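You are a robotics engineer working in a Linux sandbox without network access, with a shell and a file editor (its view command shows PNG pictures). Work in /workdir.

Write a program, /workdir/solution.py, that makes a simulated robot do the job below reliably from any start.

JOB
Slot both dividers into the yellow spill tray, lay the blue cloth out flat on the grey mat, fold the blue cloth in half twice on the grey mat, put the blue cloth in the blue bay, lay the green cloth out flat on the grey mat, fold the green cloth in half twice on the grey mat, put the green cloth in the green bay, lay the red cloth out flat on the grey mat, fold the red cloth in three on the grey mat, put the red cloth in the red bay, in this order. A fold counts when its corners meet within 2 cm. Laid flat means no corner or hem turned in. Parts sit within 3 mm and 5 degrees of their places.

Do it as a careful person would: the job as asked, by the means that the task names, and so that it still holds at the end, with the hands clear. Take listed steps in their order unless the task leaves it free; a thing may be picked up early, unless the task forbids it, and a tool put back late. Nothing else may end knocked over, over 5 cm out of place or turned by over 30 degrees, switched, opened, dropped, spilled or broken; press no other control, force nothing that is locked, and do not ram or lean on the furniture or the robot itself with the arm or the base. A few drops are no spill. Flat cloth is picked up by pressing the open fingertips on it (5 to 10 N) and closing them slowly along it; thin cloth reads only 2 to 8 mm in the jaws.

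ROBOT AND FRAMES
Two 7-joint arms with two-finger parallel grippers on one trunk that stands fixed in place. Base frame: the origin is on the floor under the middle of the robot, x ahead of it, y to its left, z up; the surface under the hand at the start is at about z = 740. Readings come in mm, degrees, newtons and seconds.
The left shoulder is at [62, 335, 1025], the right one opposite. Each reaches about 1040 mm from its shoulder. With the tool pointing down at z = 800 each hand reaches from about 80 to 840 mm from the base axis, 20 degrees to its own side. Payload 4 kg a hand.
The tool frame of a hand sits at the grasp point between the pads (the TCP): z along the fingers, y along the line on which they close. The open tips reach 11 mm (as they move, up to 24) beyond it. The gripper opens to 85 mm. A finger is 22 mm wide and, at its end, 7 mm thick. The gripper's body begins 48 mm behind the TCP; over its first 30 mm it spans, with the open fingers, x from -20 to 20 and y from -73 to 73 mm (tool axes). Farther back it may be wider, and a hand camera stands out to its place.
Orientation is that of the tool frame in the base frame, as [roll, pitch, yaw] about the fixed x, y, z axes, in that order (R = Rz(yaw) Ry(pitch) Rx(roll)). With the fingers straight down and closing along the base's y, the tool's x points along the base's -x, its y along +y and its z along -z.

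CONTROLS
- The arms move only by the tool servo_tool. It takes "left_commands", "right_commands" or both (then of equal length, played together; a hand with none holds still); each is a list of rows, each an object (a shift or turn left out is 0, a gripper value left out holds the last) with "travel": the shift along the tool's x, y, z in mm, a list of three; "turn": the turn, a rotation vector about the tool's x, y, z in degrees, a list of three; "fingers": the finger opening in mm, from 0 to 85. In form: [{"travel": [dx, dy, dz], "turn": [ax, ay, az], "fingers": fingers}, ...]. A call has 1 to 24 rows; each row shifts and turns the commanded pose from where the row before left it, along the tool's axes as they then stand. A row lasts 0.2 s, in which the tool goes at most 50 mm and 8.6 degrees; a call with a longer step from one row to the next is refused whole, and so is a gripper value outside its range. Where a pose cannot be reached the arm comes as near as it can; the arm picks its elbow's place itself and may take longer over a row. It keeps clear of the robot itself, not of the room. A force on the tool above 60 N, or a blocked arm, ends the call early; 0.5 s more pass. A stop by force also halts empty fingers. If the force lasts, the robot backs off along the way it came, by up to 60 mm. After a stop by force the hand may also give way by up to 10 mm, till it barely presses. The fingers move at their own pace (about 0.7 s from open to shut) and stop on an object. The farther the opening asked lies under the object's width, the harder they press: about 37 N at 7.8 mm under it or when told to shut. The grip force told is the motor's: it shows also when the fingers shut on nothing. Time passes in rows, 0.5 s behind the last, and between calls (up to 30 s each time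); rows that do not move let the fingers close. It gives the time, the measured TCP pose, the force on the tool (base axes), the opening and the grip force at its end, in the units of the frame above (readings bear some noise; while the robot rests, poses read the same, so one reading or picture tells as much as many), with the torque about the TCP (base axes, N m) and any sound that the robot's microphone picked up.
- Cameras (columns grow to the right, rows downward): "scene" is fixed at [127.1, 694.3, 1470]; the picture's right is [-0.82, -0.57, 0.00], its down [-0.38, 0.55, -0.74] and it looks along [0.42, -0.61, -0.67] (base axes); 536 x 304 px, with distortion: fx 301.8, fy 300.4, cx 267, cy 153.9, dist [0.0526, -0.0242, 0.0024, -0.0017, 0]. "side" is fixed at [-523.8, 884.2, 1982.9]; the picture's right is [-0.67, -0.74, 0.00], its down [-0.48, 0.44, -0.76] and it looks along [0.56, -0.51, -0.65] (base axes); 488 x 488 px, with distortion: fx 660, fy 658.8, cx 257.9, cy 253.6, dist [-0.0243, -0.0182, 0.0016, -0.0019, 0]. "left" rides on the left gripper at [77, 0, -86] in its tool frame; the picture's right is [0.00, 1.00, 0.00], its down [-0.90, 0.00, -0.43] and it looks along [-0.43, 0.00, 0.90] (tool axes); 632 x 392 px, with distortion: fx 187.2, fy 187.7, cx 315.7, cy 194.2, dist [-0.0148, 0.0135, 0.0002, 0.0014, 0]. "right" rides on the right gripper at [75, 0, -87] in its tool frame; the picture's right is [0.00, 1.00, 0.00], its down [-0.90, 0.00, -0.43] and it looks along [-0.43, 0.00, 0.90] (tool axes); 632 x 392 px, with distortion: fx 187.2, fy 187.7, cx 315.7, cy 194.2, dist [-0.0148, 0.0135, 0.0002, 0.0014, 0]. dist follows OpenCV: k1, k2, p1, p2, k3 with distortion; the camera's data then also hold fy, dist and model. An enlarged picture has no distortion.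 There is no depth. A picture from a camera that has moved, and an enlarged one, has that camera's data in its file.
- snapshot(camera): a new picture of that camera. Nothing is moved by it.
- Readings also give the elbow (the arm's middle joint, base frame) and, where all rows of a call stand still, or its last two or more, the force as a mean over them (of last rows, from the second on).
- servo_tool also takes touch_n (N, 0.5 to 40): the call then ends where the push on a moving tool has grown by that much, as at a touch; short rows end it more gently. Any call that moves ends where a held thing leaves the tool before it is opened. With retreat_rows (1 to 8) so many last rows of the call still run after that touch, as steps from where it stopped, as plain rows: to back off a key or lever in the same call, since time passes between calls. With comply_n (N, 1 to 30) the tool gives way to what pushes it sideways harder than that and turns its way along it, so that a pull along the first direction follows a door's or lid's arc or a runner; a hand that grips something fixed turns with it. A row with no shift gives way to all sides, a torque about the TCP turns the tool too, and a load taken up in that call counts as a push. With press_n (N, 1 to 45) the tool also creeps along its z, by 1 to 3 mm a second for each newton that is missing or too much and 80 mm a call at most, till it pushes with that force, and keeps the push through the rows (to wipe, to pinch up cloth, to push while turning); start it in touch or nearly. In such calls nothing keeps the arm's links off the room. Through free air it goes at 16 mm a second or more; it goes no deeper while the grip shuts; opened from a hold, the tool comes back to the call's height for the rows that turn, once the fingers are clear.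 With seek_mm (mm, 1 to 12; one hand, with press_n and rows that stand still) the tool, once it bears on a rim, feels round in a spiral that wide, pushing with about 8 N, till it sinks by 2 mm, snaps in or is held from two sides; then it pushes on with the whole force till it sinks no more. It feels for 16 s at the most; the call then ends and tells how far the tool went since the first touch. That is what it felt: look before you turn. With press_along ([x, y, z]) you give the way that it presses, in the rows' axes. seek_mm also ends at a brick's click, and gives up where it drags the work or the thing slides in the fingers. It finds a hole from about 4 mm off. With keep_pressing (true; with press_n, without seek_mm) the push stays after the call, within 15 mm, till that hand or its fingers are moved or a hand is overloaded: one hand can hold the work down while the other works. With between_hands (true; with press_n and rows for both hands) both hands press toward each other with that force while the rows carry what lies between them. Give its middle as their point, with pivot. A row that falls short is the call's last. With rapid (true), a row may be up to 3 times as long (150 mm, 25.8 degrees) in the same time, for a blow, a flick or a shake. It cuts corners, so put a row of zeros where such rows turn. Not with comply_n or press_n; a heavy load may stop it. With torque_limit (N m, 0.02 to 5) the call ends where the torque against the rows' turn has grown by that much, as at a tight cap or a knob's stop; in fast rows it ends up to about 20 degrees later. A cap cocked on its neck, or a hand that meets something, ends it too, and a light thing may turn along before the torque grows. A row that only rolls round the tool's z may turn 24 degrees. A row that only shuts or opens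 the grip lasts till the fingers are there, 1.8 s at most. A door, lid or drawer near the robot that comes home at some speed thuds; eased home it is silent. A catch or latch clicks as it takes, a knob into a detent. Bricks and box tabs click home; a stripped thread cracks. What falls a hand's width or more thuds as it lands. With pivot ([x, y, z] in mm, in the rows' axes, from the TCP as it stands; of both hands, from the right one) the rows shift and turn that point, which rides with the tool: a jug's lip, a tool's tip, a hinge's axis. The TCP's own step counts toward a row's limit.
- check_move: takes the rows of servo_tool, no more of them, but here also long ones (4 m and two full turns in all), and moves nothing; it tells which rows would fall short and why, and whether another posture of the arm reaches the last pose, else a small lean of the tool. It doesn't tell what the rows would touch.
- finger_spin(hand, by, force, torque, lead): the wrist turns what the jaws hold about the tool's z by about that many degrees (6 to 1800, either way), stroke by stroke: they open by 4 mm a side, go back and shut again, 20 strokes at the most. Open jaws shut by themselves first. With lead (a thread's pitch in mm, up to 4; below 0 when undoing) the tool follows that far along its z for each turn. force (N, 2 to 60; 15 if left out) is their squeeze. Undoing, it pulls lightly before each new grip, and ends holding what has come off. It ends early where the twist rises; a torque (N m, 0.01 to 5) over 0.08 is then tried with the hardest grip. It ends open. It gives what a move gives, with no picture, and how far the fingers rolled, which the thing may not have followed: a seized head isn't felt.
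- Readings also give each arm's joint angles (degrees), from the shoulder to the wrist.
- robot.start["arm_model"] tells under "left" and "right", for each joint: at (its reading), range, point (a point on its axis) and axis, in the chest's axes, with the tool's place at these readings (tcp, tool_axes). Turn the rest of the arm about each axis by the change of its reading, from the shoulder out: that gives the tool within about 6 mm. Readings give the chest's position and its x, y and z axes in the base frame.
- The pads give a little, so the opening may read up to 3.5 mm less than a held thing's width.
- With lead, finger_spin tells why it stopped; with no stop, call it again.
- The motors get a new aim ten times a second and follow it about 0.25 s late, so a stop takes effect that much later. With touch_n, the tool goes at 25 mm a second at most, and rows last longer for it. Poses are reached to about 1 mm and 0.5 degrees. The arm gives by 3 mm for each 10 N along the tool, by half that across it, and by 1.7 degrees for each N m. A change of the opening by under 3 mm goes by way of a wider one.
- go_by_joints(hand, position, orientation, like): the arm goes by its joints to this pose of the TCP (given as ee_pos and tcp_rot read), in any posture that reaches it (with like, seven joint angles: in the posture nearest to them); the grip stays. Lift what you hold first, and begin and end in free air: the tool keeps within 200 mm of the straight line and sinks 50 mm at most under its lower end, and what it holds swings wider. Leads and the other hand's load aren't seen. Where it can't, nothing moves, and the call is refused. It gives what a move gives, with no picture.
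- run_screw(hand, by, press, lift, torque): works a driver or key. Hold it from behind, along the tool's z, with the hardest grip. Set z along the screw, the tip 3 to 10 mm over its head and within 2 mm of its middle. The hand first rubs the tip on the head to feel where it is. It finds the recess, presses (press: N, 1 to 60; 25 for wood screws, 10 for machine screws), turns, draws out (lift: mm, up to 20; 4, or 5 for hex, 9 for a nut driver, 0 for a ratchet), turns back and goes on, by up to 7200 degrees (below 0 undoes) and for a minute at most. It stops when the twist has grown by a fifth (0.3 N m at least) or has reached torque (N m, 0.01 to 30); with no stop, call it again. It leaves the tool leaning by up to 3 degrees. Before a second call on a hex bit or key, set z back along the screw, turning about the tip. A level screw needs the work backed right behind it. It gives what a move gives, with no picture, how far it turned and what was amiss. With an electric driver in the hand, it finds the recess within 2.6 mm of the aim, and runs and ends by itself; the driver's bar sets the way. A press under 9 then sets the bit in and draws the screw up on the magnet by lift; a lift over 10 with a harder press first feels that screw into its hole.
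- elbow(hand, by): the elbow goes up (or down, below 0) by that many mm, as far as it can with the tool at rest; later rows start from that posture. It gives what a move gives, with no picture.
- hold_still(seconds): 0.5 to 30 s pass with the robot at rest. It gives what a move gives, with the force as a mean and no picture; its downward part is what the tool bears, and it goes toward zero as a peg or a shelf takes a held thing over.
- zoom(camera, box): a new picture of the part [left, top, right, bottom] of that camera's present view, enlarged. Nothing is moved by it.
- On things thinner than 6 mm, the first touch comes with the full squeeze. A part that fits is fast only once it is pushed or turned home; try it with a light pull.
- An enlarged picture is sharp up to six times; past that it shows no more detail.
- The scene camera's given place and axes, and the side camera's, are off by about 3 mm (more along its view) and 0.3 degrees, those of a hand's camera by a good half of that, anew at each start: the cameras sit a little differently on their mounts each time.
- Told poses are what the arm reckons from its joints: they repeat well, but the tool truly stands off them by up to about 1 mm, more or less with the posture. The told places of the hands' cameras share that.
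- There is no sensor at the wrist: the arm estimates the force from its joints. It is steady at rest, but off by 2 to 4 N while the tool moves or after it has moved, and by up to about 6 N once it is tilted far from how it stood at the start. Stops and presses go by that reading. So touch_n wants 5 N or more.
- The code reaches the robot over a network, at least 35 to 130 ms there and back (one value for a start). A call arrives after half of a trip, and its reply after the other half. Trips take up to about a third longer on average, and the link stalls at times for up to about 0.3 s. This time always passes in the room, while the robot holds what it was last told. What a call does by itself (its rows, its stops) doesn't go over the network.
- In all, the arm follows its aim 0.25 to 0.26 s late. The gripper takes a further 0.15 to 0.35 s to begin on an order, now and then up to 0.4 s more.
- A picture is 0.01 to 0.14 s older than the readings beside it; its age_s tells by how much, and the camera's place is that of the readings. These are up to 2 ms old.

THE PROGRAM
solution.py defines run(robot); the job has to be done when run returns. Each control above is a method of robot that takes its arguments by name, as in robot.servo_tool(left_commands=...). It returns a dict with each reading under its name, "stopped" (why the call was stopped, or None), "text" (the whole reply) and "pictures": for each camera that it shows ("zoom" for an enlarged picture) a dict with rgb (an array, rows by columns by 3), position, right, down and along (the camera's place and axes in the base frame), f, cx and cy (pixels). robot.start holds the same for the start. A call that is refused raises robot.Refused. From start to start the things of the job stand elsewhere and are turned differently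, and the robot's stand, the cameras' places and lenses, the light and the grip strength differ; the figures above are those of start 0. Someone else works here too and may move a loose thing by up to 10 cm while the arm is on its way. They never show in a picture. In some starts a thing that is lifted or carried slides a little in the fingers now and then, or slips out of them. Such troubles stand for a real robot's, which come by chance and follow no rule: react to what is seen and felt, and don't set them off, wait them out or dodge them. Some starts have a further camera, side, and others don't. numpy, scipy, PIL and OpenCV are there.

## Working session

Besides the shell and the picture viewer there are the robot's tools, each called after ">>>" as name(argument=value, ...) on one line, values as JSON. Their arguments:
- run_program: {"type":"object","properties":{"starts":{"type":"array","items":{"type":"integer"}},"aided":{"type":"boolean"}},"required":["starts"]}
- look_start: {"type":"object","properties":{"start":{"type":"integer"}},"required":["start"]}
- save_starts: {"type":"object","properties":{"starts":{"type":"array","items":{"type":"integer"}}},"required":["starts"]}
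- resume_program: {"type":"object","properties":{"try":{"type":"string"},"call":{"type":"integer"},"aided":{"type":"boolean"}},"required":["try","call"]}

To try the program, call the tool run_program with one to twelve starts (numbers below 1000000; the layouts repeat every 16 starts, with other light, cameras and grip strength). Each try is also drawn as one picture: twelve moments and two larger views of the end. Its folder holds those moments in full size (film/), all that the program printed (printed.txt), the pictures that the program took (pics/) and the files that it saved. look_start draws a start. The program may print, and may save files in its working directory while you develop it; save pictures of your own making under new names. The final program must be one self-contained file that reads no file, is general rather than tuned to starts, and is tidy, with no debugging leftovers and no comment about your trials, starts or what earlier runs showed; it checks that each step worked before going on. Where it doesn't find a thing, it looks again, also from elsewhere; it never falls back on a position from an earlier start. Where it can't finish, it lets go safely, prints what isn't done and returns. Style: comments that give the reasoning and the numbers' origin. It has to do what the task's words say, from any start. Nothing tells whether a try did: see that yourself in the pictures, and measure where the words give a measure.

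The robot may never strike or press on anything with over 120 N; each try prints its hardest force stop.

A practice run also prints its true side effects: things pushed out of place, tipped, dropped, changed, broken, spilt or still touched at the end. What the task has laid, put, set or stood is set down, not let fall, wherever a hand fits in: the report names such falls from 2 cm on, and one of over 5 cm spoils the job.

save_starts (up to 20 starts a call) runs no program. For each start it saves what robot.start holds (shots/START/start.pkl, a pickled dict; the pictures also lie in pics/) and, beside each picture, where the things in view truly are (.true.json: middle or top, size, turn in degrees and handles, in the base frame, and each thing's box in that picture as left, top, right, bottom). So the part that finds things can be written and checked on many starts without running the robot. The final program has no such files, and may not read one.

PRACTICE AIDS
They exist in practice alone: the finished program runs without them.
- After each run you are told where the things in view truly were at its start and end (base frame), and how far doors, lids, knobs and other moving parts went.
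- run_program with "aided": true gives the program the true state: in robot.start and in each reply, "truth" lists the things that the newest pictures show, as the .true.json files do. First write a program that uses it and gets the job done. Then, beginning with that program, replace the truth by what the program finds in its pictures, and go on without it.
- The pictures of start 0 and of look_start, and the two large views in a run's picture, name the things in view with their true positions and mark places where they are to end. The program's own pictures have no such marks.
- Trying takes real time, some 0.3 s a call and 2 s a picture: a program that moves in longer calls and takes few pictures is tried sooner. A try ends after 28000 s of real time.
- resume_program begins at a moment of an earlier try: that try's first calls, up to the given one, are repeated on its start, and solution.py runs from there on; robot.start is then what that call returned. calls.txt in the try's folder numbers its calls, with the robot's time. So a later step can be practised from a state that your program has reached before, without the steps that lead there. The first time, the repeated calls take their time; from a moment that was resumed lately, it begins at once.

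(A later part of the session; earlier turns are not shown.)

```bash
cd /workdir && wc -l dev/*.py && cat dev/d_cloth.py
```

```text
   308 dev/a_core.py
   169 dev/b_cloth_see.py
   125 dev/base.py
   129 dev/c_room.py
   160 dev/c_see.py
   508 dev/d_cloth.py
    14 dev/data.py
    29 dev/dbg.py
   146 dev/e_div.py
    24 dev/even.py
    25 dev/f1.py
    32 dev/fake.py
    11 dev/heaps.py
    14 dev/k.py
    37 dev/kin.py
    28 dev/looks.py
    14 dev/mont.py
    21 dev/offers.py
   304 dev/old2_d_cloth.py
   370 dev/old3_d_cloth.py
   415 dev/old4_d_cloth.py
   415 dev/old5_d_cloth.py
   454 dev/old6_d_cloth.py
   513 dev/old7_d_cloth.py
   528 dev/old8_d_cloth.py
   512 dev/old9_d_cloth.py
   315 dev/old_a_core.py
   247 dev/old_d_cloth.py
    24 dev/old_halve.py
    23 dev/ops.py
     8 dev/pairs.py
     6 dev/pick.py
    40 dev/plans.py
    13 dev/rel.py
     9 dev/seq.py
    29 dev/show.py
     4 dev/tagged.py
     6 dev/tagp.py
    19 dev/trace.py
    15 dev/vis.py
    40 dev/x1.py
    12 dev/x10.py
    16 dev/x11.py
    14 dev/x12.py
     9 dev/x13.py
    52 dev/x14.py
     7 dev/x15.py
    13 dev/x16.py
    11 dev/x17.py
     8 dev/x18.py
    36 dev/x19.py
    38 dev/x2.py
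    15 dev/x20.py
     9 dev/x21.py
    36 dev/x22.py
    14 dev/x23.py
    17 dev/x24.py
    58 dev/x25.py
    18 dev/x26.py
    34 dev/x3.py
    35 dev/x4.py
    60 dev/x5.py
    14 dev/x6.py
    13 dev/x7.py
    22 dev/x8.py
    26 dev/x9.py
    20 dev/xdiv.py
    25 dev/xlib.py
   121 dev/xroom.py
    18 dev/xtrial.py
  6874 total


# ---------------------------------------------------------------- handling cloth

P = dict(tol=25., tries=1, short3=0., stow_bite=38., bite=30., tilt=3., force=7., apex=0.75, slant=50., lay_slant=50., fold_slant=35., slack=8.,
         open=26., sweep=20., arc=(62., 62.), tip=12., halve_side=20., brush=75., brush2=50., inset=5., lean=24, two=3.3, push=15., ops=14,
         low=3., apex2=0.95, behind=70., stop=16., open2=16., shut=25., width1=49., slant2=48., over=0., bite2=32., lift=3., part=102., side2=14.)

PLEAT = 16.  # So much cloth goes into each side of a pleat in the jaws.

# Where a pose is out of reach: (a lean away from the shoulder, less of the slant asked for), in degrees; the least first.
EASINGS = sorted(itertools.product((0, 8, -8, 16, -16, 24, -24), (0, 10, 20, 35)), key=lambda e: abs(e[0]) + e[1])


def tip_pose(point, z, rot):
    """The pose with the shut fingertips over the point and their lowest edge at height z."""
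    return vec(point, z + 11 * abs(rot[2, 0]) + 7 * abs(rot[2, 1])) - TIP * rot[:, 2], rot


class Grip:
    """A pinch: the open jaws come down with their middle at `first` and shut at `point`, along
    `inward`. With a tilt, the finger on the side away from `inward` is the lower one."""

    def __init__(self, first, point, inward, width, tilt=0., lean=0., lean_cost=0.5):
        self.first, self.point, self.inward, self.width, self.tilt = first, point, inward, width, tilt
        self.lean = lean  # The lean wished for, toward the left of `inward`.
        self.lean_cost, self.slant_cost = lean_cost, 0.
        # The openings that tell of a good hold. Empty jaws read 0.1 mm or less, a pleat of one layer 1.5 to 3.
        self.gaps = 0.5, 20


def pleat(point, across, width=42., **options):
    """A pinch with both fingers on the cloth."""
    return Grip(point, point, across, width, **options)


def hem_grip(edge, inward, pinned=False, bite=None, lean_cost=0.5):
    """A pinch square to an edge, with the outer finger on the table beside it. The plain one draws
    the top layer toward the edge. In the pinned one the inner finger stays put while the outer
    one shoves all layers into the jaws, and the rest of the cloth lies still."""
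    bite = bite or P['bite']
    first = edge + (bite - 8) / 2 * inward
    return Grip(first, edge + bite * inward if pinned else first, inward, bite + 8, P['tilt'] if pinned else 2., lean_cost=lean_cost)


class Cloth:
    def __init__(self, rig, room, colour):
        self.rig, self.room, self.colour, self.size = rig, room, colour, vec(CLOTHS[colour])
        self.mat, self.z = room.mat, MAT_TOP
        self.place, self.ahead = None, np.zeros(2)
        self.missed = []

    # -- looking

    def view(self, place, radius, height):
        """The outline, if the cloth lies about there and is wholly in view."""
        rig = self.rig
        for _ in range(3):
            centre = vec(place, MAT_TOP + height)
            self.room.present('left', rig.view_pose('left', centre, 400, 0))
            shape = find_cloth(rig.close_up('left', ring(centre, radius, MAT_TOP)), self.colour, centre, self.mat, self.room.over_tray)
            if shape is None:
                break
            self.place = place = (shape.outline.min(0) + shape.outline.max(0)) / 2
            if shape.whole:
                return shape
            radius = max(radius + 40, 195)
        return None

    def look(self, radius=195., height=1.):
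        known = [] if self.place is None else [self.place]
        spots = self.room.search(lambda pic: spot_cloth(pic, self.colour, self.room.over_tray), self.mat + vec(150, 230))
        for place in itertools.chain(known, spots):
            shape = self.view(place, radius, height)
            if shape is not None:
                return shape
        raise Trouble('the %s cloth is not to be seen' % self.colour)

    # -- planning and doing one move of the cloth

    def ways(self, hand, grip, track):
        """All ways in which the hand can take the grip and follow the track of (place, height over
        the mat, swing about the vertical[, slant of the fingers, its heading]): a list of (cost, poses, bodies)."""
        rig, chain, found = self.rig, self.rig.chain[hand], []
        # At the pinch the hand leans only about the closing line, so that both fingers touch.
        for side, lean in itertools.product((90, -90), (0, 8, -8, 16, -16, 24, -24, 32, -32)):
            spin = heading(grip.inward) + side
            rot = tipped(grip.tilt, heading(grip.inward)) @ hand_down(spin, lean, spin)
            poses, cost, swung = [tip_pose(grip.point, self.z, rot)], grip.lean_cost * abs(lean * side / 90 - grip.lean), 0
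            postures = [chain.posture(*poses[0])]
            for xy, height, swing, *slant in track:
                if postures[-1] is None:
                    break
                degrees, toward = slant or (0, 0)
                turned = turn_about(UP, swing) @ rot
                for extra, short in EASINGS:
                    if short <= degrees:
                        pose = tip_pose(xy, self.z + height, tipped(extra, rig.outward(hand, xy)) @ tipped(degrees - short, toward) @ turned)
                        posture = chain.posture(*pose)
                        if posture is not None:
                            break
                # The wrist must not have to go round the other way, which would wring the cloth.
                wrung = abs(rig.tilt_and_spin(hand, *pose)[3] - rig.tilt_and_spin(hand, *poses[-1])[3] - swing + swung) > 120
                poses.append(pose)
                postures.append(None if wrung else posture)
                cost, swung = cost + 0.15 * abs(extra) + grip.slant_cost * short, swing
            if postures[-1] is not None:
                # With its wrist nearly straight the arm swings its elbow out, and on the right there is a wall.
                cost += 4 * (hand == 'right') * max(max(32 - q[5], 0) * (q[0] < 15) for q, _, _ in postures)
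                found.append((cost, poses, [chain.body(pose, posture) for pose, posture in zip(poses, postures)]))
        return sorted(found, key=lambda way: way[0])

    def plan(self, choices):
        """The best of the choices, each (cost, {hand: (grip, track)}, anything), as
        ({hand: (grip, poses)}, anything); or None."""
        best, least = None, np.inf
        for cost, jobs, note in sorted(choices, key=lambda c: c[0]):
            if cost >= least:
                break
            options = list(itertools.takewhile(bool, (self.ways(h, *job) for h, job in jobs.items())))
            for ways in itertools.product(*options) if len(options) == len(jobs) else ():
                total = cost + sum(w[0] for w in ways)
                if total >= least:
                    continue
                room = min(map(clearance, ways[0][2], ways[1][2])) if len(ways) == 2 else 50
                total += max(30 - room, 0)
                if room > 15 and total < least:
                    best, least = ({h: (jobs[h][0], w[1]) for h, w in zip(jobs, ways)}, note), total
        return best

    def work_jaws(self, jobs, start, end, shifts, force):
        """With the fingertips pressed on the cloth, go from one opening to another while the hands shift."""
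        rig = self.rig
        # The push must have built up before the fingers begin to move.
        rig.play({h: [{'fingers': float(start[h])}] * 8 for h in jobs}, press_n=force)
        for _ in range(4):
            left = {h: (end - rig.gap(h)) / (end - start[h]) for h in jobs}
            count = max(int(max(abs(end - rig.gap(h)) for h in jobs) // 4), 1)
            rows = {h: [{'fingers': float(f), 'travel': (rig.rot(h).T @ vec(shifts[h], 0) * left[h] / count).tolist()}
                        for f in np.linspace(min(rig.gap(h), 85), end, count + 1)[1:]] * any(map(norm, shifts.values())) + [{'fingers': float(end)}]
                    for h in jobs}
            # A call may end early where cloth slips about between the fingers.
            if not rig.play(rows, press_n=force):
                return

    def pinch(self, jobs):
        rig = self.rig
        widths = {h: grip.width for h, (grip, _) in jobs.items()}
        shoves = {h: grip.point - grip.first for h, (grip, _) in jobs.items()}
        firsts = {h: (poses[0][0] - vec(shoves[h], -1), poses[0][1]) for h, (_, poses) in jobs.items()}
        failed = list(jobs)
        if self.room.approach(firsts, widths):
            self.work_jaws(jobs, widths, 0, shoves, P['force'])
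            failed = [h for h, (grip, _) in jobs.items() if not grip.gaps[0] < rig.gap(h) < grip.gaps[1]]
            if not failed:
                self.missed = []
                return True
            # Opened on the cloth, the fingers draw the pleat out again.
            rig.play({h: [{'fingers': 0.8 * widths[h]}] for h in jobs}, press_n=5)
        self.missed += [jobs[h][0].point for h in failed]
        rig.move({h: (rig.pos(h) + 70 * UP, None) for h in jobs})
        return False

    def carry(self, jobs, step, first=1, last=None):
        """Follow the tracks to their ends even if a hand loses its hold, so that nothing is let fall."""
        self.rig.follow({h: poses[first:last] for h, (_, poses) in jobs.items()}, step)

    @staticmethod
    def landing(hem, ahead, swing, layers, slant):
        """The stages of a track that put a held hem down at `hem`; see set_down."""
        low, end, (behind, high) = 1.7 * layers + 3, hem - 2 * PLEAT * ahead, P['arc']
        return [(end, low, swing), (end + P['sweep'] * ahead, low, swing)] + [
            (hem - (P['tip'] + s) * ahead, low + z, swing, lean, heading(-ahead)) for s, z, lean in (
                (0.4 * behind, 0.6 * high, 0.5 * P['slant']), (behind, high, P['slant']), (0.3 * behind, 0.45 * high, slant), (0, 0, slant))]

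    def set_down(self, jobs):
        """The pinch has doubled the hem over, and the cloth keeps that crease. So the jaws open, stand the
        flap up, take it anew, bend it the other way and put it down."""
        rig = self.rig
        rig.set_fingers(jobs, P['open'])
        self.carry(jobs, 7, -5, -4)
        rig.set_fingers(jobs, 0)
        # Bent by one hand alone, the hem would draw the cloth askew.
        self.carry(jobs, 25, -4 if all(rig.gap(h) > 0.5 for h in jobs) else -1)
        self.withdraw(jobs)

    def withdraw(self, jobs, opening=14):
        """Open a little and draw the fingers back along themselves, then up."""
        rig = self.rig
        rig.set_fingers(jobs, opening)
        rig.move({h: [(rig.pos(h) - 28 * rig.rot(h)[:, 2] + z * UP, None) for z in (0, 60)] for h in jobs}, step=25)

    # -- laying out

    def drag_out(self, grip):
        """Lift the cloth by a corner till it hangs free, and trail it across the mat."""
        x, choices = np.clip(self.mat[0], 400, 450), []
        for turned, (hand, side) in itertools.product((0, 30, -30, 60, -60), (('left', 1), ('right', -1))):
            grip_ = pleat(grip.point, along(heading(grip.inward) + turned))
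            swing = wrap(90 - heading(grip_.inward), 180)
            path = ((330, norm(self.size)), (30, 90), (-100, 8)) if side > 0 else ((-150, norm(self.size) + 10), (90, 100), (220, 8))
            track = [(grip.point, 150, 0)] + [(vec(x, self.mat[1] + y), z, swing) for y, z in path]
            choices.append((abs(turned) / 2 + 40 * (side < 0), {hand: (grip_, track)}, -side * Y))
        plan = self.plan(choices)
        if plan and self.pinch(plan[0]):
            self.carry(plan[0], 45)
            self.withdraw(plan[0], 36)
            self.place, self.ahead = self.mat + 60 * Y, plan[1]
        return plan is not None

    def stretch(self, jobs, most):
        """Move the hands apart till the cloth is taut between them. Returns their spacing."""
        rig = self.rig
        a, b = ((rig.pos(h) + TIP * rig.rot(h)[:, 2])[:2] for h in jobs)
        out = dict(zip(jobs, (unit(a - b), unit(b - a))))
        # The force reads up to 4 N off while the arm moves.
        rig.move({h: (rig.pos(h) + vec(out[h], 0) * (most - norm(a - b)) / 2, None) for h in jobs}, step=4, touch_n=6)
        a, b = ((rig.pos(h) + TIP * rig.rot(h)[:, 2])[:2] for h in jobs)
        return norm(a - b) - P['slack']

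    def lay(self, grips, spacing, hem):
        """Lift the cloth by two grips, the first at a corner and the second some `spacing` mm away along the
        cloth, and trail it onto the mat. `hem` is the length of the hem if they are at its ends and it lies straight.
        The cloth is turned over by this, so that the pinched hem ends on top."""
        choices, chord = [], grips[1].point - grips[0].point
        inward = normal(unit(chord)) * (1 if normal(chord) @ (grips[0].inward + grips[1].inward) > 0 else -1)
        crosswise = spacing > self.size.max()
        for (ahead, cost), order, turns in itertools.product(((X, 0), (-X, 8), (-Y, -4)), (HANDS, HANDS[::-1]), (0, 1)):
            swing = wrap(heading(ahead) - heading(inward))
            swing -= turns * 360 * np.sign(swing)
            # The mat is longer along y, and so the cloth is to lie.
            wide, deep = self.size[::-1] if ahead[0] else self.size
            if abs(swing) > 190 or (hem and hem != wide) or (crosswise and ahead[1]):
                continue
            onward = turn_about(UP, swing)[:2, :2] @ unit(chord)
            middle = self.mat + 40 * crosswise * Y - max(wide - 28 - spacing, 0) * (not hem) / 2 * onward
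            deep = norm(self.size) / 2 + 25 if crosswise else deep
            hang = (deep if hem or crosswise else np.hypot(self.size.max(), self.size.max() - spacing)) - 25
< truncated lines 311-344 >
...nt = [], len(shape.outline)

        def grip_at(index):
            edge, inward = shape.outline[index % count], shape.inward[index % count]
            return pleat(edge + 21 * inward, inward, 34) if top_only else hem_grip(edge, inward)

        if shape.area > 0.85 * self.size.prod():
            for k in range(4):
                a, b = shape.quad[k], shape.quad[(k + 1) % 4]
                e, hem = unit(b - a), self.hem_length(shape.sides[k] + 6)
                beside = np.abs((shape.outline - a) @ normal(e)) < 5
                flaws = shape.missing[k] + shape.missing[(k + 1) % 4] + abs(shape.sides[k] - hem) + 100 * np.mean(shape.shadow[beside])
                points = [shape.outline[np.linalg.norm(shape.outline - p, axis=1).argmin()] for p in (a + 15 * e, b - 15 * e)]
                found.append((400 - 4 * flaws, [hem_grip(p, normal(e)) for p in points], norm(points[0] - points[1]), hem))
        # A long straight side is likely a hem if it casts little shadow, ends at a right angle, and hung lowest and so lies hindmost.
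        for start, length, angles in shape.straights():
            side = shape.span(start, 0, length)
            ends = [15 + 35 / np.tan(np.radians(np.clip(angle, 35, 90))) for angle in angles]
            grips = [grip_at(start + int(ends[0])), grip_at(start + length - int(ends[1]))][::1 if abs(angles[0] - 90) < abs(angles[1] - 90) else -1]
            trust = (0.85 + 0.25 * shape.inward[side].mean(0) @ self.ahead) / (1 + (np.mean(shape.shadow[side]) / 0.16) ** 2)
            trust /= 1 + (np.abs(vec(angles) - 90).min() / 25) ** 2
            spacing = norm(grips[1].point - grips[0].point)
            if 115 < spacing and length < self.size.max() + 12:
                found.append((trust * (spacing - 40), grips, spacing, None))
        # Any two corners of the cloth's own will do, whatever lies between them.
        rear = (shape.outline @ self.ahead).min() + 25 * norm(self.ahead)
        own = [1 / (1 + (c['doubt'] * (0.6 if c['tip'] @ self.ahead < rear else 0.85)) ** 3) for c in shape.corners]
        for (corner, trust), (other, other_trust) in itertools.permutations(zip(shape.corners, own), 2):
            grips, length = [grip_at(corner['index'] + 14), grip_at(other['index'] - 14)], (other['index'] - corner['index']) % count
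            apart, hem = norm(grips[1].point - grips[0].point), self.hem_length(length + 6)
            if length < count / 2 and 110 < apart < self.size.max() - 20:
                straight = abs(length - hem) < 20 and apart > hem - 42
                found.append((trust * other_trust * (300 if straight else 200), grips,
                              apart if straight else max(apart, self.size.min() - 28), hem if straight else None))
        # The two ends of a long narrow shape are opposite corners; hung by them, the cloth opens to a triangle.
        points = shape.outline[::4]
        a, b = (points[i] for i in divmod(int(np.linalg.norm(points[:, None] - points, axis=2).argmax()), len(points)))
        if norm(b - a) > 0.6 * norm(self.size):
            ends = [(p, unit(points[np.linalg.norm(points - p, axis=1) < 45].mean(0) - p)) for p in (a, b)]
            found.append((70 if shape.area < 0.48 * self.size.prod() else 30, [pleat(p + 18 * inward, inward) for p, inward in ends], norm(self.size) - 40, None))
        for corner, trust in zip(shape.corners, own):
            inward = unit(corner['sides'][1] + corner['sides'][-1])
            found.append((45 * trust, [pleat(corner['tip'] + 18 * inward, inward)], None, None))
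        return sorted(found, key=lambda f: -f[0] * 0.3 ** sum(norm(g.point - p) < 15 for g in f[1] for p in self.missed))

    def on_mat(self, shape):
        return (np.abs(shape.outline - self.mat) < MAT / 2 + 4).all()

    def is_flat(self, shape):
        """A hem that is turned in takes 16 mm or more off a side, and such a corner leaves a gap of 11 mm or more."""
        due = min((self.size[[0, 1, 0, 1]], self.size[[1, 0, 1, 0]]), key=lambda sides: norm(sides - shape.sides))
        return (np.abs(shape.sides - due).max() < 15 and shape.missing.max() < 9 and shape.area > 0.945 * self.size.prod()
                and self.on_mat(shape))

    def lay_flat(self):
        area, stalls = 0, 0
        for _ in range(P['ops']):
            shape = self.look()
            if self.is_flat(shape):
                return shape
            # A cloth that comes no further open has been held by two layers.
            stalls = stalls + 1 if 0.4 < shape.area / self.size.prod() < 0.8 and shape.area < 1.08 * area else 0
            area = shape.area
            for _, grips, spacing, hem in self.offers(shape, stalls % 2 == 1):
                if self.lay(grips, spacing, hem) if spacing else self.drag_out(*grips):
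                    break
        raise Trouble('the %s cloth does not lie flat' % self.colour)

    # -- folding

    def measure(self, side, due, layers):
        """The outline, if it is a rectangle of the due size (along the edge that faces `side`, and square to it) on the mat."""
        shape = self.look(170, 1.7 * layers - 1)
        fits = np.abs(shape.extent(side) - due).max() < P['tol'] and shape.area > 0.88 * np.prod(due)
        return shape if fits and self.on_mat(shape) else None

    def drape(self, choices):
        """Fold without touching a corner: lift the cloth by two pleats on the line of the fold, so that both parts hang
        down, and trail them onto the mat; the hinder part ends on top. Each choice is (cost, the two grips, the
        swing about the vertical, where their middle ends, the way of trailing, the lengths that hang, longest first)."""
        plans = []
        for (cost, grips, swing, end, ahead, hangs), order in itertools.product(choices, (HANDS, HANDS[::-1])):
            # Each hem brushes along for a good way before more cloth comes down, or a curled one would be tucked under.
            slant = 30 if ahead[1] else 8
            stages = [(0, 6, slant), (0.2 * hangs[-1] + 5, 0.25 * hangs[-1] + 4, slant)]
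            for hang in hangs[::-1]:
                run = stages[-1][0] + 0.8 * hang - stages[-1][1]
                stages += [(run + 10, 0.8 * hang, 0), (run + 10 + (P['brush'] if hang == hangs[0] else P['brush2']), 0.95 * hang, 0)]
            stages.append((stages[-1][0] + 10, hangs[0] + 30, 0))
            middle, jobs = (grips[0].point + grips[1].point) / 2, {}
            for h, grip in zip(order, grips):
                line = end + turn_about(UP, swing)[:2, :2] @ (grip.point - middle)
                jobs[h] = grip, [(grip.point, hangs[0] + 30, 0)] + [(line - s * ahead, z, swing, slant, heading(-ahead)) for s, z, slant in stages[::-1]]
                grip.slant_cost = 0.1
            plans.append((cost + 0.1 * abs(swing), jobs, (ahead, end - (hangs[0] / 2 - 10) * ahead)))
        plan = self.plan(plans)
        if plan is None or not self.pinch(plan[0]):
            return False
        jobs, (self.ahead, self.place) = plan
        self.carry(jobs, 25)
        self.withdraw(jobs)
        return True

    def first_fold(self, shape, side, part, crease, ahead):
        """The choice for drape that folds so many mm at the edge facing `side` onto the rest, with the crease ending at `crease`."""
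        a, b, c, d = shape.edge(side)
        e, depth = unit(b + c - a - d), norm(c + d - a - b) / 2
        length = self.hem_length(depth)
        middle, reach = (a + b + c + d) / 4 - (length / 2 - part) * normal(e), norm(b + c - a - d) / 4 - P['halve_side']
        grips = [pleat(middle + sign * reach * e, normal(e), P['width1']) for sign in (-1, 1)]
        hangs = sorted({part - PLEAT, length - part - PLEAT}, reverse=True)
        return grips, wrap(heading(ahead) - heading(normal(e))), crease - PLEAT * ahead, ahead, hangs

    def fold_in_four(self, shape):
        half = self.size[0] / 2
        # The hands reach the open edge best some 470 mm from the robot's middle.
        crease = vec(np.clip(470, self.mat[0] - 5, self.mat[0] + 60) - half, self.mat[1])
        for _ in range(3):
            if self.drape([(0, *self.first_fold(shape, side, half, crease, -X)) for side in (X, Y, -Y)]):
                break
            shape = self.lay_flat()
        shape = self.measure(X, (2 * half, half), 2)
        for _ in range(3):
            if shape is None:
                break
            if self.turn_over(shape, -Y, 4):
                return self.measure(X, (half, half), 4)
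            shape = self.measure(X, (2 * half, half), 2)
        return None

    def turn_over(self, shape, side, layers):
        """Take the single hem that faces `side` over to the opposite edge, as one turns a page."""
        a, b, c, d = shape.edge(side)
        e, to_e = unit(b - a), unit(c - d)
        swing, reach, ahead = wrap(heading(to_e) - heading(e)), norm(c + d - a - b) / 2, normal(to_e)
        jobs, low = [], 1.7 * layers + P['low']
        for sign in (-1, 1):
            offset = sign * (norm(b - a) / 2 - 14)
            # Of two layers, a leaning finger lets the lower hem slip through; at the crease that does no harm.
            loose = layers != 4 or offset * e @ X > 0
            hem, target = (a + b) / 2 + offset * e, (c + d) / 2 + offset * to_e + P['over'] * ahead
            grip = hem_grip(hem, normal(e), True, P['bite2'] if layers == 4 else None, 3 if loose and layers == 4 else 0.5)
            grip.gaps, grip.slant_cost, track = (0.5, 12), 0.4 if loose else 0.1, []
            for angle, slant in ((20, 0), (65, 0), (110, 0.4), (150, 1), (175, 1)):
                x, z = (reach / 2 - 2 * PLEAT) * along(180 - angle)
                share = 0.5 + x / reach
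                track.append((hem + share * (target - hem), max(P['apex2'] * z, low), swing * share, slant * P['slant2'], heading(-ahead)))
            jobs.append((grip, track + [(target - s * ahead, z, swing) for s, z in ((P['behind'], 45), (P['behind'], low), (P['stop'], low))]))
        plan = self.plan([(0, dict(zip(order, jobs)), None) for order in (HANDS, HANDS[::-1])])
        if plan is None or not self.pinch(plan[0]):
            return False
        self.carry(plan[0], 25, 1, -3)
        self.iron(plan[0], ahead)
        self.place = (c + d) / 2 - reach / 4 * ahead
        return True

    def iron(self, jobs, ahead):
        """The pinch has doubled the hem over. A finger sweeps it open from behind, and both press it flat."""
        rig = self.rig
        self.withdraw(jobs, P['open2'])
        rig.move({h: poses[-3:-1] for h, (_, poses) in jobs.items()}, fingers=25)
        self.carry(jobs, 8, -1)
        if P['shut'] < 25:
            self.work_jaws(jobs, {h: 25 for h in jobs}, P['shut'], {h: -ahead * (25 - P['shut']) / 2 for h in jobs}, 5)
        else:
            rig.set_fingers(jobs, *[25] * 6, press_n=5)
        rig.move({h: (rig.pos(h) + 60 * UP, None) for h in jobs}, step=25)

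    def fold_in_three(self, shape):
        """Like a letter: one third is laid in, and the other over it."""
        wide, third = self.size[0], self.size[1] / 3
        # The right hand cannot lean as the last move needs beyond y = 200, so the fold goes to the left only on a mat that lies far to the right.
        ways = ((20 * (self.mat[1] > 35), self.mat + 150 * Y, Y), (10, self.mat - 115 * Y, -Y))
        for _ in range(3):
            ends = [side for side in (X, -X, Y, -Y) if shape.extent(side)[0] < shape.extent(side)[1]]
            if self.drape([(cost, *self.first_fold(shape, side, P['part'], *way)) for side in ends for cost, *way in ways]):
                break
            shape = self.lay_flat()
        for _ in range(3):
            shape = self.measure(Y, (wide, 2 * third + 6), 1.5)
            if shape is None:
                break
            if self.turn_over(shape, -self.ahead, 3):
                return self.measure(Y, (wide, third + 3), 3)
        return None

    # -- stowing

    def slide_in(self, shape):
        """The choices for drawing the packet by the middle of its crease over the tray's wall into the bay behind it."""
        room, (edge, e), depth = self.room, shape.middle_of_edge(-Y), shape.extent(-Y)[1]
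        grip = hem_grip(edge, normal(e), pinned=True, bite=P['stow_bite'], lean_cost=1)
        (x, y), wall = room.labels[self.colour], TRAY[1] / 2
        end, swing = y - depth / 2 + 2 * PLEAT, wrap(room.tray[2] + 90 - heading(grip.inward))
        track = [(grip.point, 12, 0)] + [(room.in_tray(vec(x, y)), z, swing) for y, z in (
            (wall + 45, 40), (wall + 10, 52), (wall - 40, 52), (end - 6, 42), (end - 6, 20), (end, 12))]
        return [(0, {'right': (grip, track)}, None)]

    def lower_in(self, shape):
        """The choices for lifting the strip by one end and trailing it along its bay, the same side up."""
        choices, bay = [], self.room.in_tray(self.room.labels[self.colour])
        for side, way in itertools.product((X, -X), (1, -1)):
            (edge, e), length, ahead = shape.middle_of_edge(side), shape.extent(side)[1], way * along(self.room.tray[2])
            inward = normal(e)
            grip = hem_grip(edge, inward, pinned=True, bite=P['stow_bite'], lean_cost=3)
            hang, floor, swing = length - 2 * PLEAT, FLOOR - MAT_TOP, wrap(heading(ahead) - heading(-inward))
            end, tail = bay + (length / 2 - 2 * PLEAT + 5) * ahead, bay - (length / 2 + 8) * ahead
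            track = [(grip.point + 0.3 * hang * inward, 0.7 * hang, 0), (grip.point + 0.8 * hang * inward, hang + 65, 0),
                     (tail, hang + 65, swing), (tail, floor + hang + 5, swing)]
            track += [(end - hang * s * ahead, floor + 8 + hang * z, swing) for s, z in ((0.75, 0.85), (0.3, 0.4), (0, 0))]
            choices.append((0.1 * abs(swing), {'right': (grip, track)}, None))
        return choices

    def deliver(self, choices):
        plan = self.plan(choices)
        if plan is None or not self.pinch(plan[0]):
            return False
        self.carry(plan[0], 25)
        self.rig.set_fingers(plan[0], 30)
        self.rig.move({'right': (self.rig.pos('right') + 90 * UP, None)}, step=30)
        return True

    def seen_in_bay(self):
        rig, room = self.rig, self.room
        centre = vec(room.in_tray(room.labels[self.colour]), FLOOR + 6)
        room.present('right', rig.view_pose('right', centre, 360, 0))
        return find_cloth(rig.close_up('right', ring(centre, 170, FLOOR)), self.colour, centre, self.mat)

    def put_away(self):
        square = self.size[0] == self.size[1]
        for _ in range(P['tries']):
            shape = (self.fold_in_four if square else self.fold_in_three)(self.lay_flat())
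            for _ in range(3 * bool(shape)):
                if self.deliver((self.slide_in if square else self.lower_in)(shape)):
                    return self.seen_in_bay()
                shape = self.look(170, 5)
        raise Trouble('the %s cloth is not folded' % self.colour)
```

```bash
cd /workdir && cat dev/a_core.py
```

```text
import itertools
import math

import numpy as np
import cv2
from scipy import ndimage, optimize
from scipy.spatial.transform import Rotation

HANDS = ('left', 'right')
X, Y, UP = np.array([1., 0.]), np.array([0., 1.]), np.array([0., 0., 1.])
TABLE = 740.
MAT, MAT_TOP = np.array([300., 330.]), TABLE + 1
TRAY, FLOOR, RIM = np.array([346., 308.]), TABLE + 4, TABLE + 34
THICK, HIGH = 4., 40.
CLOTHS = {'blue': (260, 260), 'green': (260, 260), 'red': (260, 300)}
TIP = 24.  # The shut fingertips end this far beyond the TCP.


class Trouble(Exception):
    """A step has failed; the text tells which."""


# ---------------------------------------------------------------- geometry

def vec(*parts):
    return np.concatenate([np.atleast_1d(p) for p in parts], dtype=float)


def unit(v):
    return np.asarray(v, float) / max(norm(v), 1e-9)


def norm(v):
    return math.hypot(*v)


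def heading(v):
    return math.degrees(math.atan2(v[1], v[0]))


def along(degrees):
    return np.array([math.cos(math.radians(degrees)), math.sin(math.radians(degrees))])


def normal(v):
    return np.array([-v[1], v[0]], float)


def arc(cosine):
    return math.degrees(math.acos(min(max(cosine, -1), 1)))


def wrap(degrees, period=360.):
    return (degrees + period / 2) % period - period / 2


def turn_about(axis, degrees):
    return cv2.Rodrigues(unit(axis) * np.radians(degrees))[0]


def tipped(lean, toward):
    """The turn that tips downward fingers by `lean` degrees toward the heading `toward`."""
    return turn_about((*along(toward - 90), 0), lean)


def hand_down(camera_side, lean=0., toward=0.):
    """Fingers down, with the hand camera (the tool's x) on the side of the given heading."""
    return tipped(lean, toward) @ turn_about(UP, camera_side) @ np.diag([1., -1., -1.])


def ring(centre, radius, z):
    return np.array([vec(centre[:2] + radius * along(a), z) for a in range(0, 360, 15)])


# ---------------------------------------------------------------- cameras

def project(pic, points):
    """Pixels of base-frame points; points behind the camera land far outside the picture."""
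    d = np.asarray(points, float) - pic['position']
    depth = np.maximum(d @ pic['along'], 1e-3)
    x, y = np.clip(d @ pic['right'] / depth, -3, 3), np.clip(d @ pic['down'] / depth, -3, 3)
    if pic.get('dist') is not None:
        k1, k2, p1, p2, k3 = pic['dist']
        r2 = x * x + y * y
        gain = 1 + np.minimum(r2, 4) * (k1 + np.minimum(r2, 4) * (k2 + np.minimum(r2, 4) * k3))
        x, y = (x * gain + 2 * p1 * x * y + p2 * (r2 + 2 * x * x),
                y * gain + p1 * (r2 + 2 * y * y) + 2 * p2 * x * y)
    return np.stack([pic['f'] * x + pic['cx'], pic.get('fy', pic['f']) * y + pic['cy']], -1)


def sample(pic, points, image=None):
    """The picture's values at base-frame points (a grid of them), and which of them are in view."""
    image = pic['rgb'] if image is None else image
    uv = project(pic, points).astype(np.float32)
    seen = (uv[..., 0] >= 0) & (uv[..., 0] <= image.shape[1] - 1) & (uv[..., 1] >= 0) & (uv[..., 1] <= image.shape[0] - 1)
    return cv2.remap(image, uv[..., 0], uv[..., 1], cv2.INTER_LINEAR, borderMode=cv2.BORDER_REPLICATE), seen


class Plan:
    """A picture redrawn as a map of the level plane at height z: columns along x, rows along y."""

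    def __init__(self, pic, low, high, z, cell):
        self.pic, self.low, self.z, self.cell = pic, vec(low), z, cell
        x, y = np.meshgrid(np.arange(low[0], high[0], cell), np.arange(low[1], high[1], cell))
        self.xy = np.stack([x, y], -1)
        self.rgb, self.seen = sample(pic, np.dstack([x, y, np.full_like(x, z)]))

    def map(self, image):
        """An image that was made from the picture, redrawn likewise."""
        return sample(self.pic, np.dstack([self.xy, np.full(self.seen.shape, self.z)]), image)[0]

    def to_mm(self, pixels):
        return self.low + np.asarray(pixels, float) * self.cell

    def to_px(self, points):
        return (np.asarray(points, float)[..., :2] - self.low) / self.cell


# ---------------------------------------------------------------- arms

class Chain:
    """An arm with its elbow straight up, by the lengths in robot.start, to choose poses that it reaches with ease."""

    def __init__(self, start, hand):
        model = start['arm_model'][hand]
        points, axes, tcp = np.array(model['point']), np.array(model['axis']), vec(model['tcp'])
        self.shoulder = vec(points[0][:2], points[1][2]) + start['chest position']
        links = np.diff([points[1], points[3], points[5], tcp], axis=0)
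        self.lengths = np.linalg.norm(links, axis=1)
        # The two arms count their rolling joints in opposite senses.
        self.senses = np.sign([axes[0][2], 1, 1, 1, axes[4] @ links[1], 1, axes[6] @ links[2]])

    def posture(self, pos, rot):
        """(joint angles, elbow, wrist) at a pose, or None if it is out of easy reach."""
        upper, fore, hand = self.lengths
        wrist = pos - hand * rot[:, 2]
        span = wrist - self.shoulder
        bend = arc((span @ span - upper ** 2 - fore ** 2) / (2 * upper * fore))
        lift = heading((span[2], norm(span[:2]))) - heading(upper * X + fore * along(bend))
        (x, y), (c, s) = along(heading(span)), along(lift + bend)
        rest = np.array([[c * x, c * y, -s], [-y, x, 0], [s * x, s * y, c]]) @ rot * (-1, -1, 1)
        joints = self.senses * (heading(span), lift, 0, bend, heading(rest[:, 2]), arc(rest[2, 2]), heading((-rest[2, 0], rest[2, 1])))
        # Some ten degrees inside the ranges, and clear of a straight elbow or wrist, where the arm swings about.
        if 20 < joints[3] < 138 and abs(joints[4]) < 120 and 16 < joints[5] < 110 and abs(joints[6]) < 155:
            return joints, self.shoulder + upper * along(lift)[[1, 1, 0]] * (x, y, 1), wrist
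        return None

    @staticmethod
    def body(pose, posture):
        """The forearm, hand and camera, as spheres (x, y, z, radius)."""
        (pos, rot), (_, elbow, wrist) = pose, posture
        links = np.vstack([np.linspace(elbow, wrist, 6), np.linspace(wrist, pos - 142 * rot[:, 2], 4)])
        hand = np.array([[0, 0, 5, 18], [0, 30, -40, 24], [0, -30, -40, 24], [0, 0, -90, 42], [76, 25, -100, 28], [76, -25, -100, 28]])
        return np.vstack([np.c_[links, np.full(len(links), 50)], np.c_[pos + hand[:, :3] @ rot.T, hand[:, 3]]])


def clearance(a, b):
    return float((np.linalg.norm(a[:, None, :3] - b[:, :3], axis=2) - a[:, 3:] - b[:, 3]).min())


class Rig:
    """The robot, moved by poses in the base frame."""

    def __init__(self, robot):
        self.robot, self.reply = robot, robot.start
        self.chain = {h: Chain(robot.start, h) for h in HANDS}
        self.mount = {}
        self.trim = {h: np.zeros(3) for h in HANDS}  # How far each camera truly sits from its told place, in tool axes.
        for h in HANDS:
            pic, rot = robot.start['pictures'][h], self.rot(h)
            self.mount[h] = dict(pic, position=rot.T @ (pic['position'] - self.pos(h)),
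                                 **{k: rot.T @ pic[k] for k in ('right', 'down', 'along')})

    def call(self, control, **arguments):
        reply = getattr(self.robot, control)(**arguments)
        if 'left_ee_pos' in reply:
            self.reply = reply
        return reply

    def pos(self, hand):
        return vec(self.reply[hand + '_ee_pos'])

    def rot(self, hand):
        return Rotation.from_euler('xyz', self.reply[hand + '_tcp_rot'], degrees=True).as_matrix()

    def gap(self, hand):
        return self.reply[hand + '_finger_gap']

    def force(self, hand):
        return vec(self.reply[hand + '_contact_force'])

    def outward(self, hand, point):
        """Heading from the shoulder to the point. With the camera on that side the wrist roll is mid-range."""
        return heading(point[:2] - self.chain[hand].shoulder[:2])

    def reaches(self, hand, pos, rot):
        return self.chain[hand].posture(pos, rot) is not None

    def reset_posture(self, hand, pos, rot):
        try:
            self.call('go_by_joints', hand=hand, position=pos.tolist(), like=self.chain[hand].posture(pos, rot)[0].tolist(),
                      orientation=Rotation.from_matrix(rot).as_euler('xyz', degrees=True).tolist())
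        except self.robot.Refused:
            self.move({hand: (pos, rot)})

    def tilt_and_spin(self, hand, pos, rot):
        """An orientation as a tilt of the fingers and a spin about the vertical. The spin is counted
        round the middle of the wrist's range, so that a turn never passes the wrist's end stop."""
        axis = vec(-normal(rot[:, 2]), 0)
        tilt = unit(axis) * np.arctan2(norm(axis), -rot[2, 2])
        spin = heading(rot[:, 0] @ cv2.Rodrigues(tilt)[0])
        middle = self.outward(hand, pos - 300 * rot[:, 2])
        return vec(tilt, middle + wrap(spin - middle))

    def move(self, ways, step=48., fingers=None, **options):
        """Move one hand or both together through lists of poses (position, orientation; None keeps
        it), at most `step` mm a row. Returns why the move was stopped, or None."""
        ways = {h: w if isinstance(w, list) else [w] for h, w in ways.items()}
        states = {h: [vec(self.pos(h), self.tilt_and_spin(h, self.pos(h), self.rot(h)))] for h in ways}
        for k in range(max(len(w) for w in ways.values())):
            goals, count = {}, 1
            for h, way in ways.items():
                pos, rot = way[min(k, len(way) - 1)]
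                last = states[h][-1]
                goals[h] = vec(last[:3] if pos is None else pos,
                               last[3:] if rot is None else self.tilt_and_spin(h, last[:3] if pos is None else pos, rot))
                change = goals[h] - last
                # A row may turn 8.6 degrees.
                turn = np.hypot(np.degrees(norm(change[3:6])), change[6])
                count = max(count, int(np.ceil(norm(change[:3]) / step - 1e-6)), int(np.ceil(turn / 8.)))
            for h in ways:
                states[h] += list(np.linspace(states[h][-1], goals[h], count + 1)[1:])
        rows = {}
        for h, track in states.items():
            rots = [Rotation.from_rotvec(s[3:6]).as_matrix() @ hand_down(s[6]) for s in track]
            rows[h] = [{'travel': (r0.T @ (s1 - s0)[:3]).tolist(),
                        'turn': Rotation.from_matrix(r0.T @ r1).as_rotvec(degrees=True).tolist()}
                       for s0, s1, r0, r1 in zip(track, track[1:], rots, rots[1:])]
            opening = fingers.get(h) if isinstance(fingers, dict) else fingers
            if opening is not None:
                rows[h][0]['fingers'] = float(opening)
        return self.play(rows, **options)

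    def follow(self, ways, step):
        """Like move, but after a stop the hands go on from the leg on which they stand."""
        for _ in range(3):
            hand = next(iter(ways))
            points = np.array([self.pos(hand)] + [pos for pos, _ in ways[hand]])
            stopped = self.move(ways, step)
            if not stopped or 'arm on' in stopped:
                return
            detours = (np.linalg.norm(points[:-1] - self.pos(hand), axis=1) + np.linalg.norm(points[1:] - self.pos(hand), axis=1)
                       - np.linalg.norm(np.diff(points, axis=0), axis=1))
            ways = {h: way[int(detours.argmin()):] for h, way in ways.items()}

    def play(self, rows, **options):
        for first in range(0, len(next(iter(rows.values()))), 24):
            self.call('servo_tool', **{h + '_commands': r[first:first + 24] for h, r in rows.items()}, **options)
            if self.reply['stopped']:
                return self.reply['stopped']
        return None

    def set_fingers(self, hands, *openings, **options):
        return self.play({h: [{'fingers': float(w)} for w in openings] for h in hands}, **options)

    def camera(self, hand, pos=None, rot=None):
        """The hand camera's data with the tool at the given pose, or as it stands."""
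        pos, rot = (self.pos(hand), self.rot(hand)) if pos is None else (pos, rot)
        mount = self.mount[hand]
        return dict(mount, position=pos + rot @ mount['position'], **{k: rot @ mount[k] for k in ('right', 'down', 'along')})

    def wide_view(self, hand):
        """The part of the hand camera's picture that lies above the fingers."""
        pic = self.call('snapshot', camera=hand)['pictures'][hand]
        return dict(pic, rgb=pic['rgb'][:int(pic['cy']) + 8])

    def close_up(self, hand, points):
        """An enlarged picture of the hand's camera that takes in the points."""
        cam = self.camera(hand)
        size = vec(cam['rgb'].shape[1::-1])
        uv = project(cam, points)
        # An enlargement is sharp up to six times.
        half = np.minimum(np.maximum(np.ptp(uv, axis=0), size / 6), size) / 2
        middle = np.clip((uv.min(0) + uv.max(0)) / 2, half, size - half)
        box = np.round(vec(middle - half, middle + half)).astype(int).tolist()
        pic = self.call('zoom', camera=hand, box=box)['pictures']['zoom']
        return dict(pic, position=pic['position'] + self.rot(hand) @ self.trim[hand])

    def view_pose(self, hand, point, distance, camera_side=None):
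        """A pose that shows the point clear of the fingers, as nearly from above as the reach allows."""
        out = self.outward(hand, point)
        for lean in (0, 8, 16, 24, 32, 40, 48):
            rot = hand_down(out if camera_side is None else camera_side, lean, out)
            # Above the fingers the picture spans from 0.37 ahead of the tool's z to 0.59 behind it, per unit of distance.
            pos = point - rot @ (distance * unit([-0.11, 0, 1]) + self.mount[hand]['position'])
            if self.reaches(hand, pos, rot):
                return pos, rot
        raise Trouble('no view of a thing at %s' % np.round(point))

    def side_view(self, hand, point, toward, elevation, distance):
        """A pose that shows the point from the side, looking along the heading `toward`."""
        sight = vec(np.cos(np.radians(elevation)) * along(toward), -np.sin(np.radians(elevation)))
        for side, lean in ((toward, 95), (toward, 85), (toward, 75), (toward + 180, 60), (toward + 180, 70)):
            rot = hand_down(side, lean - elevation, toward)
            pos = point - distance * sight - rot @ self.mount[hand]['position']
            if self.reaches(hand, pos, rot):
                return pos, rot
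        raise Trouble('no view of a thing at %s' % np.round(point))
```

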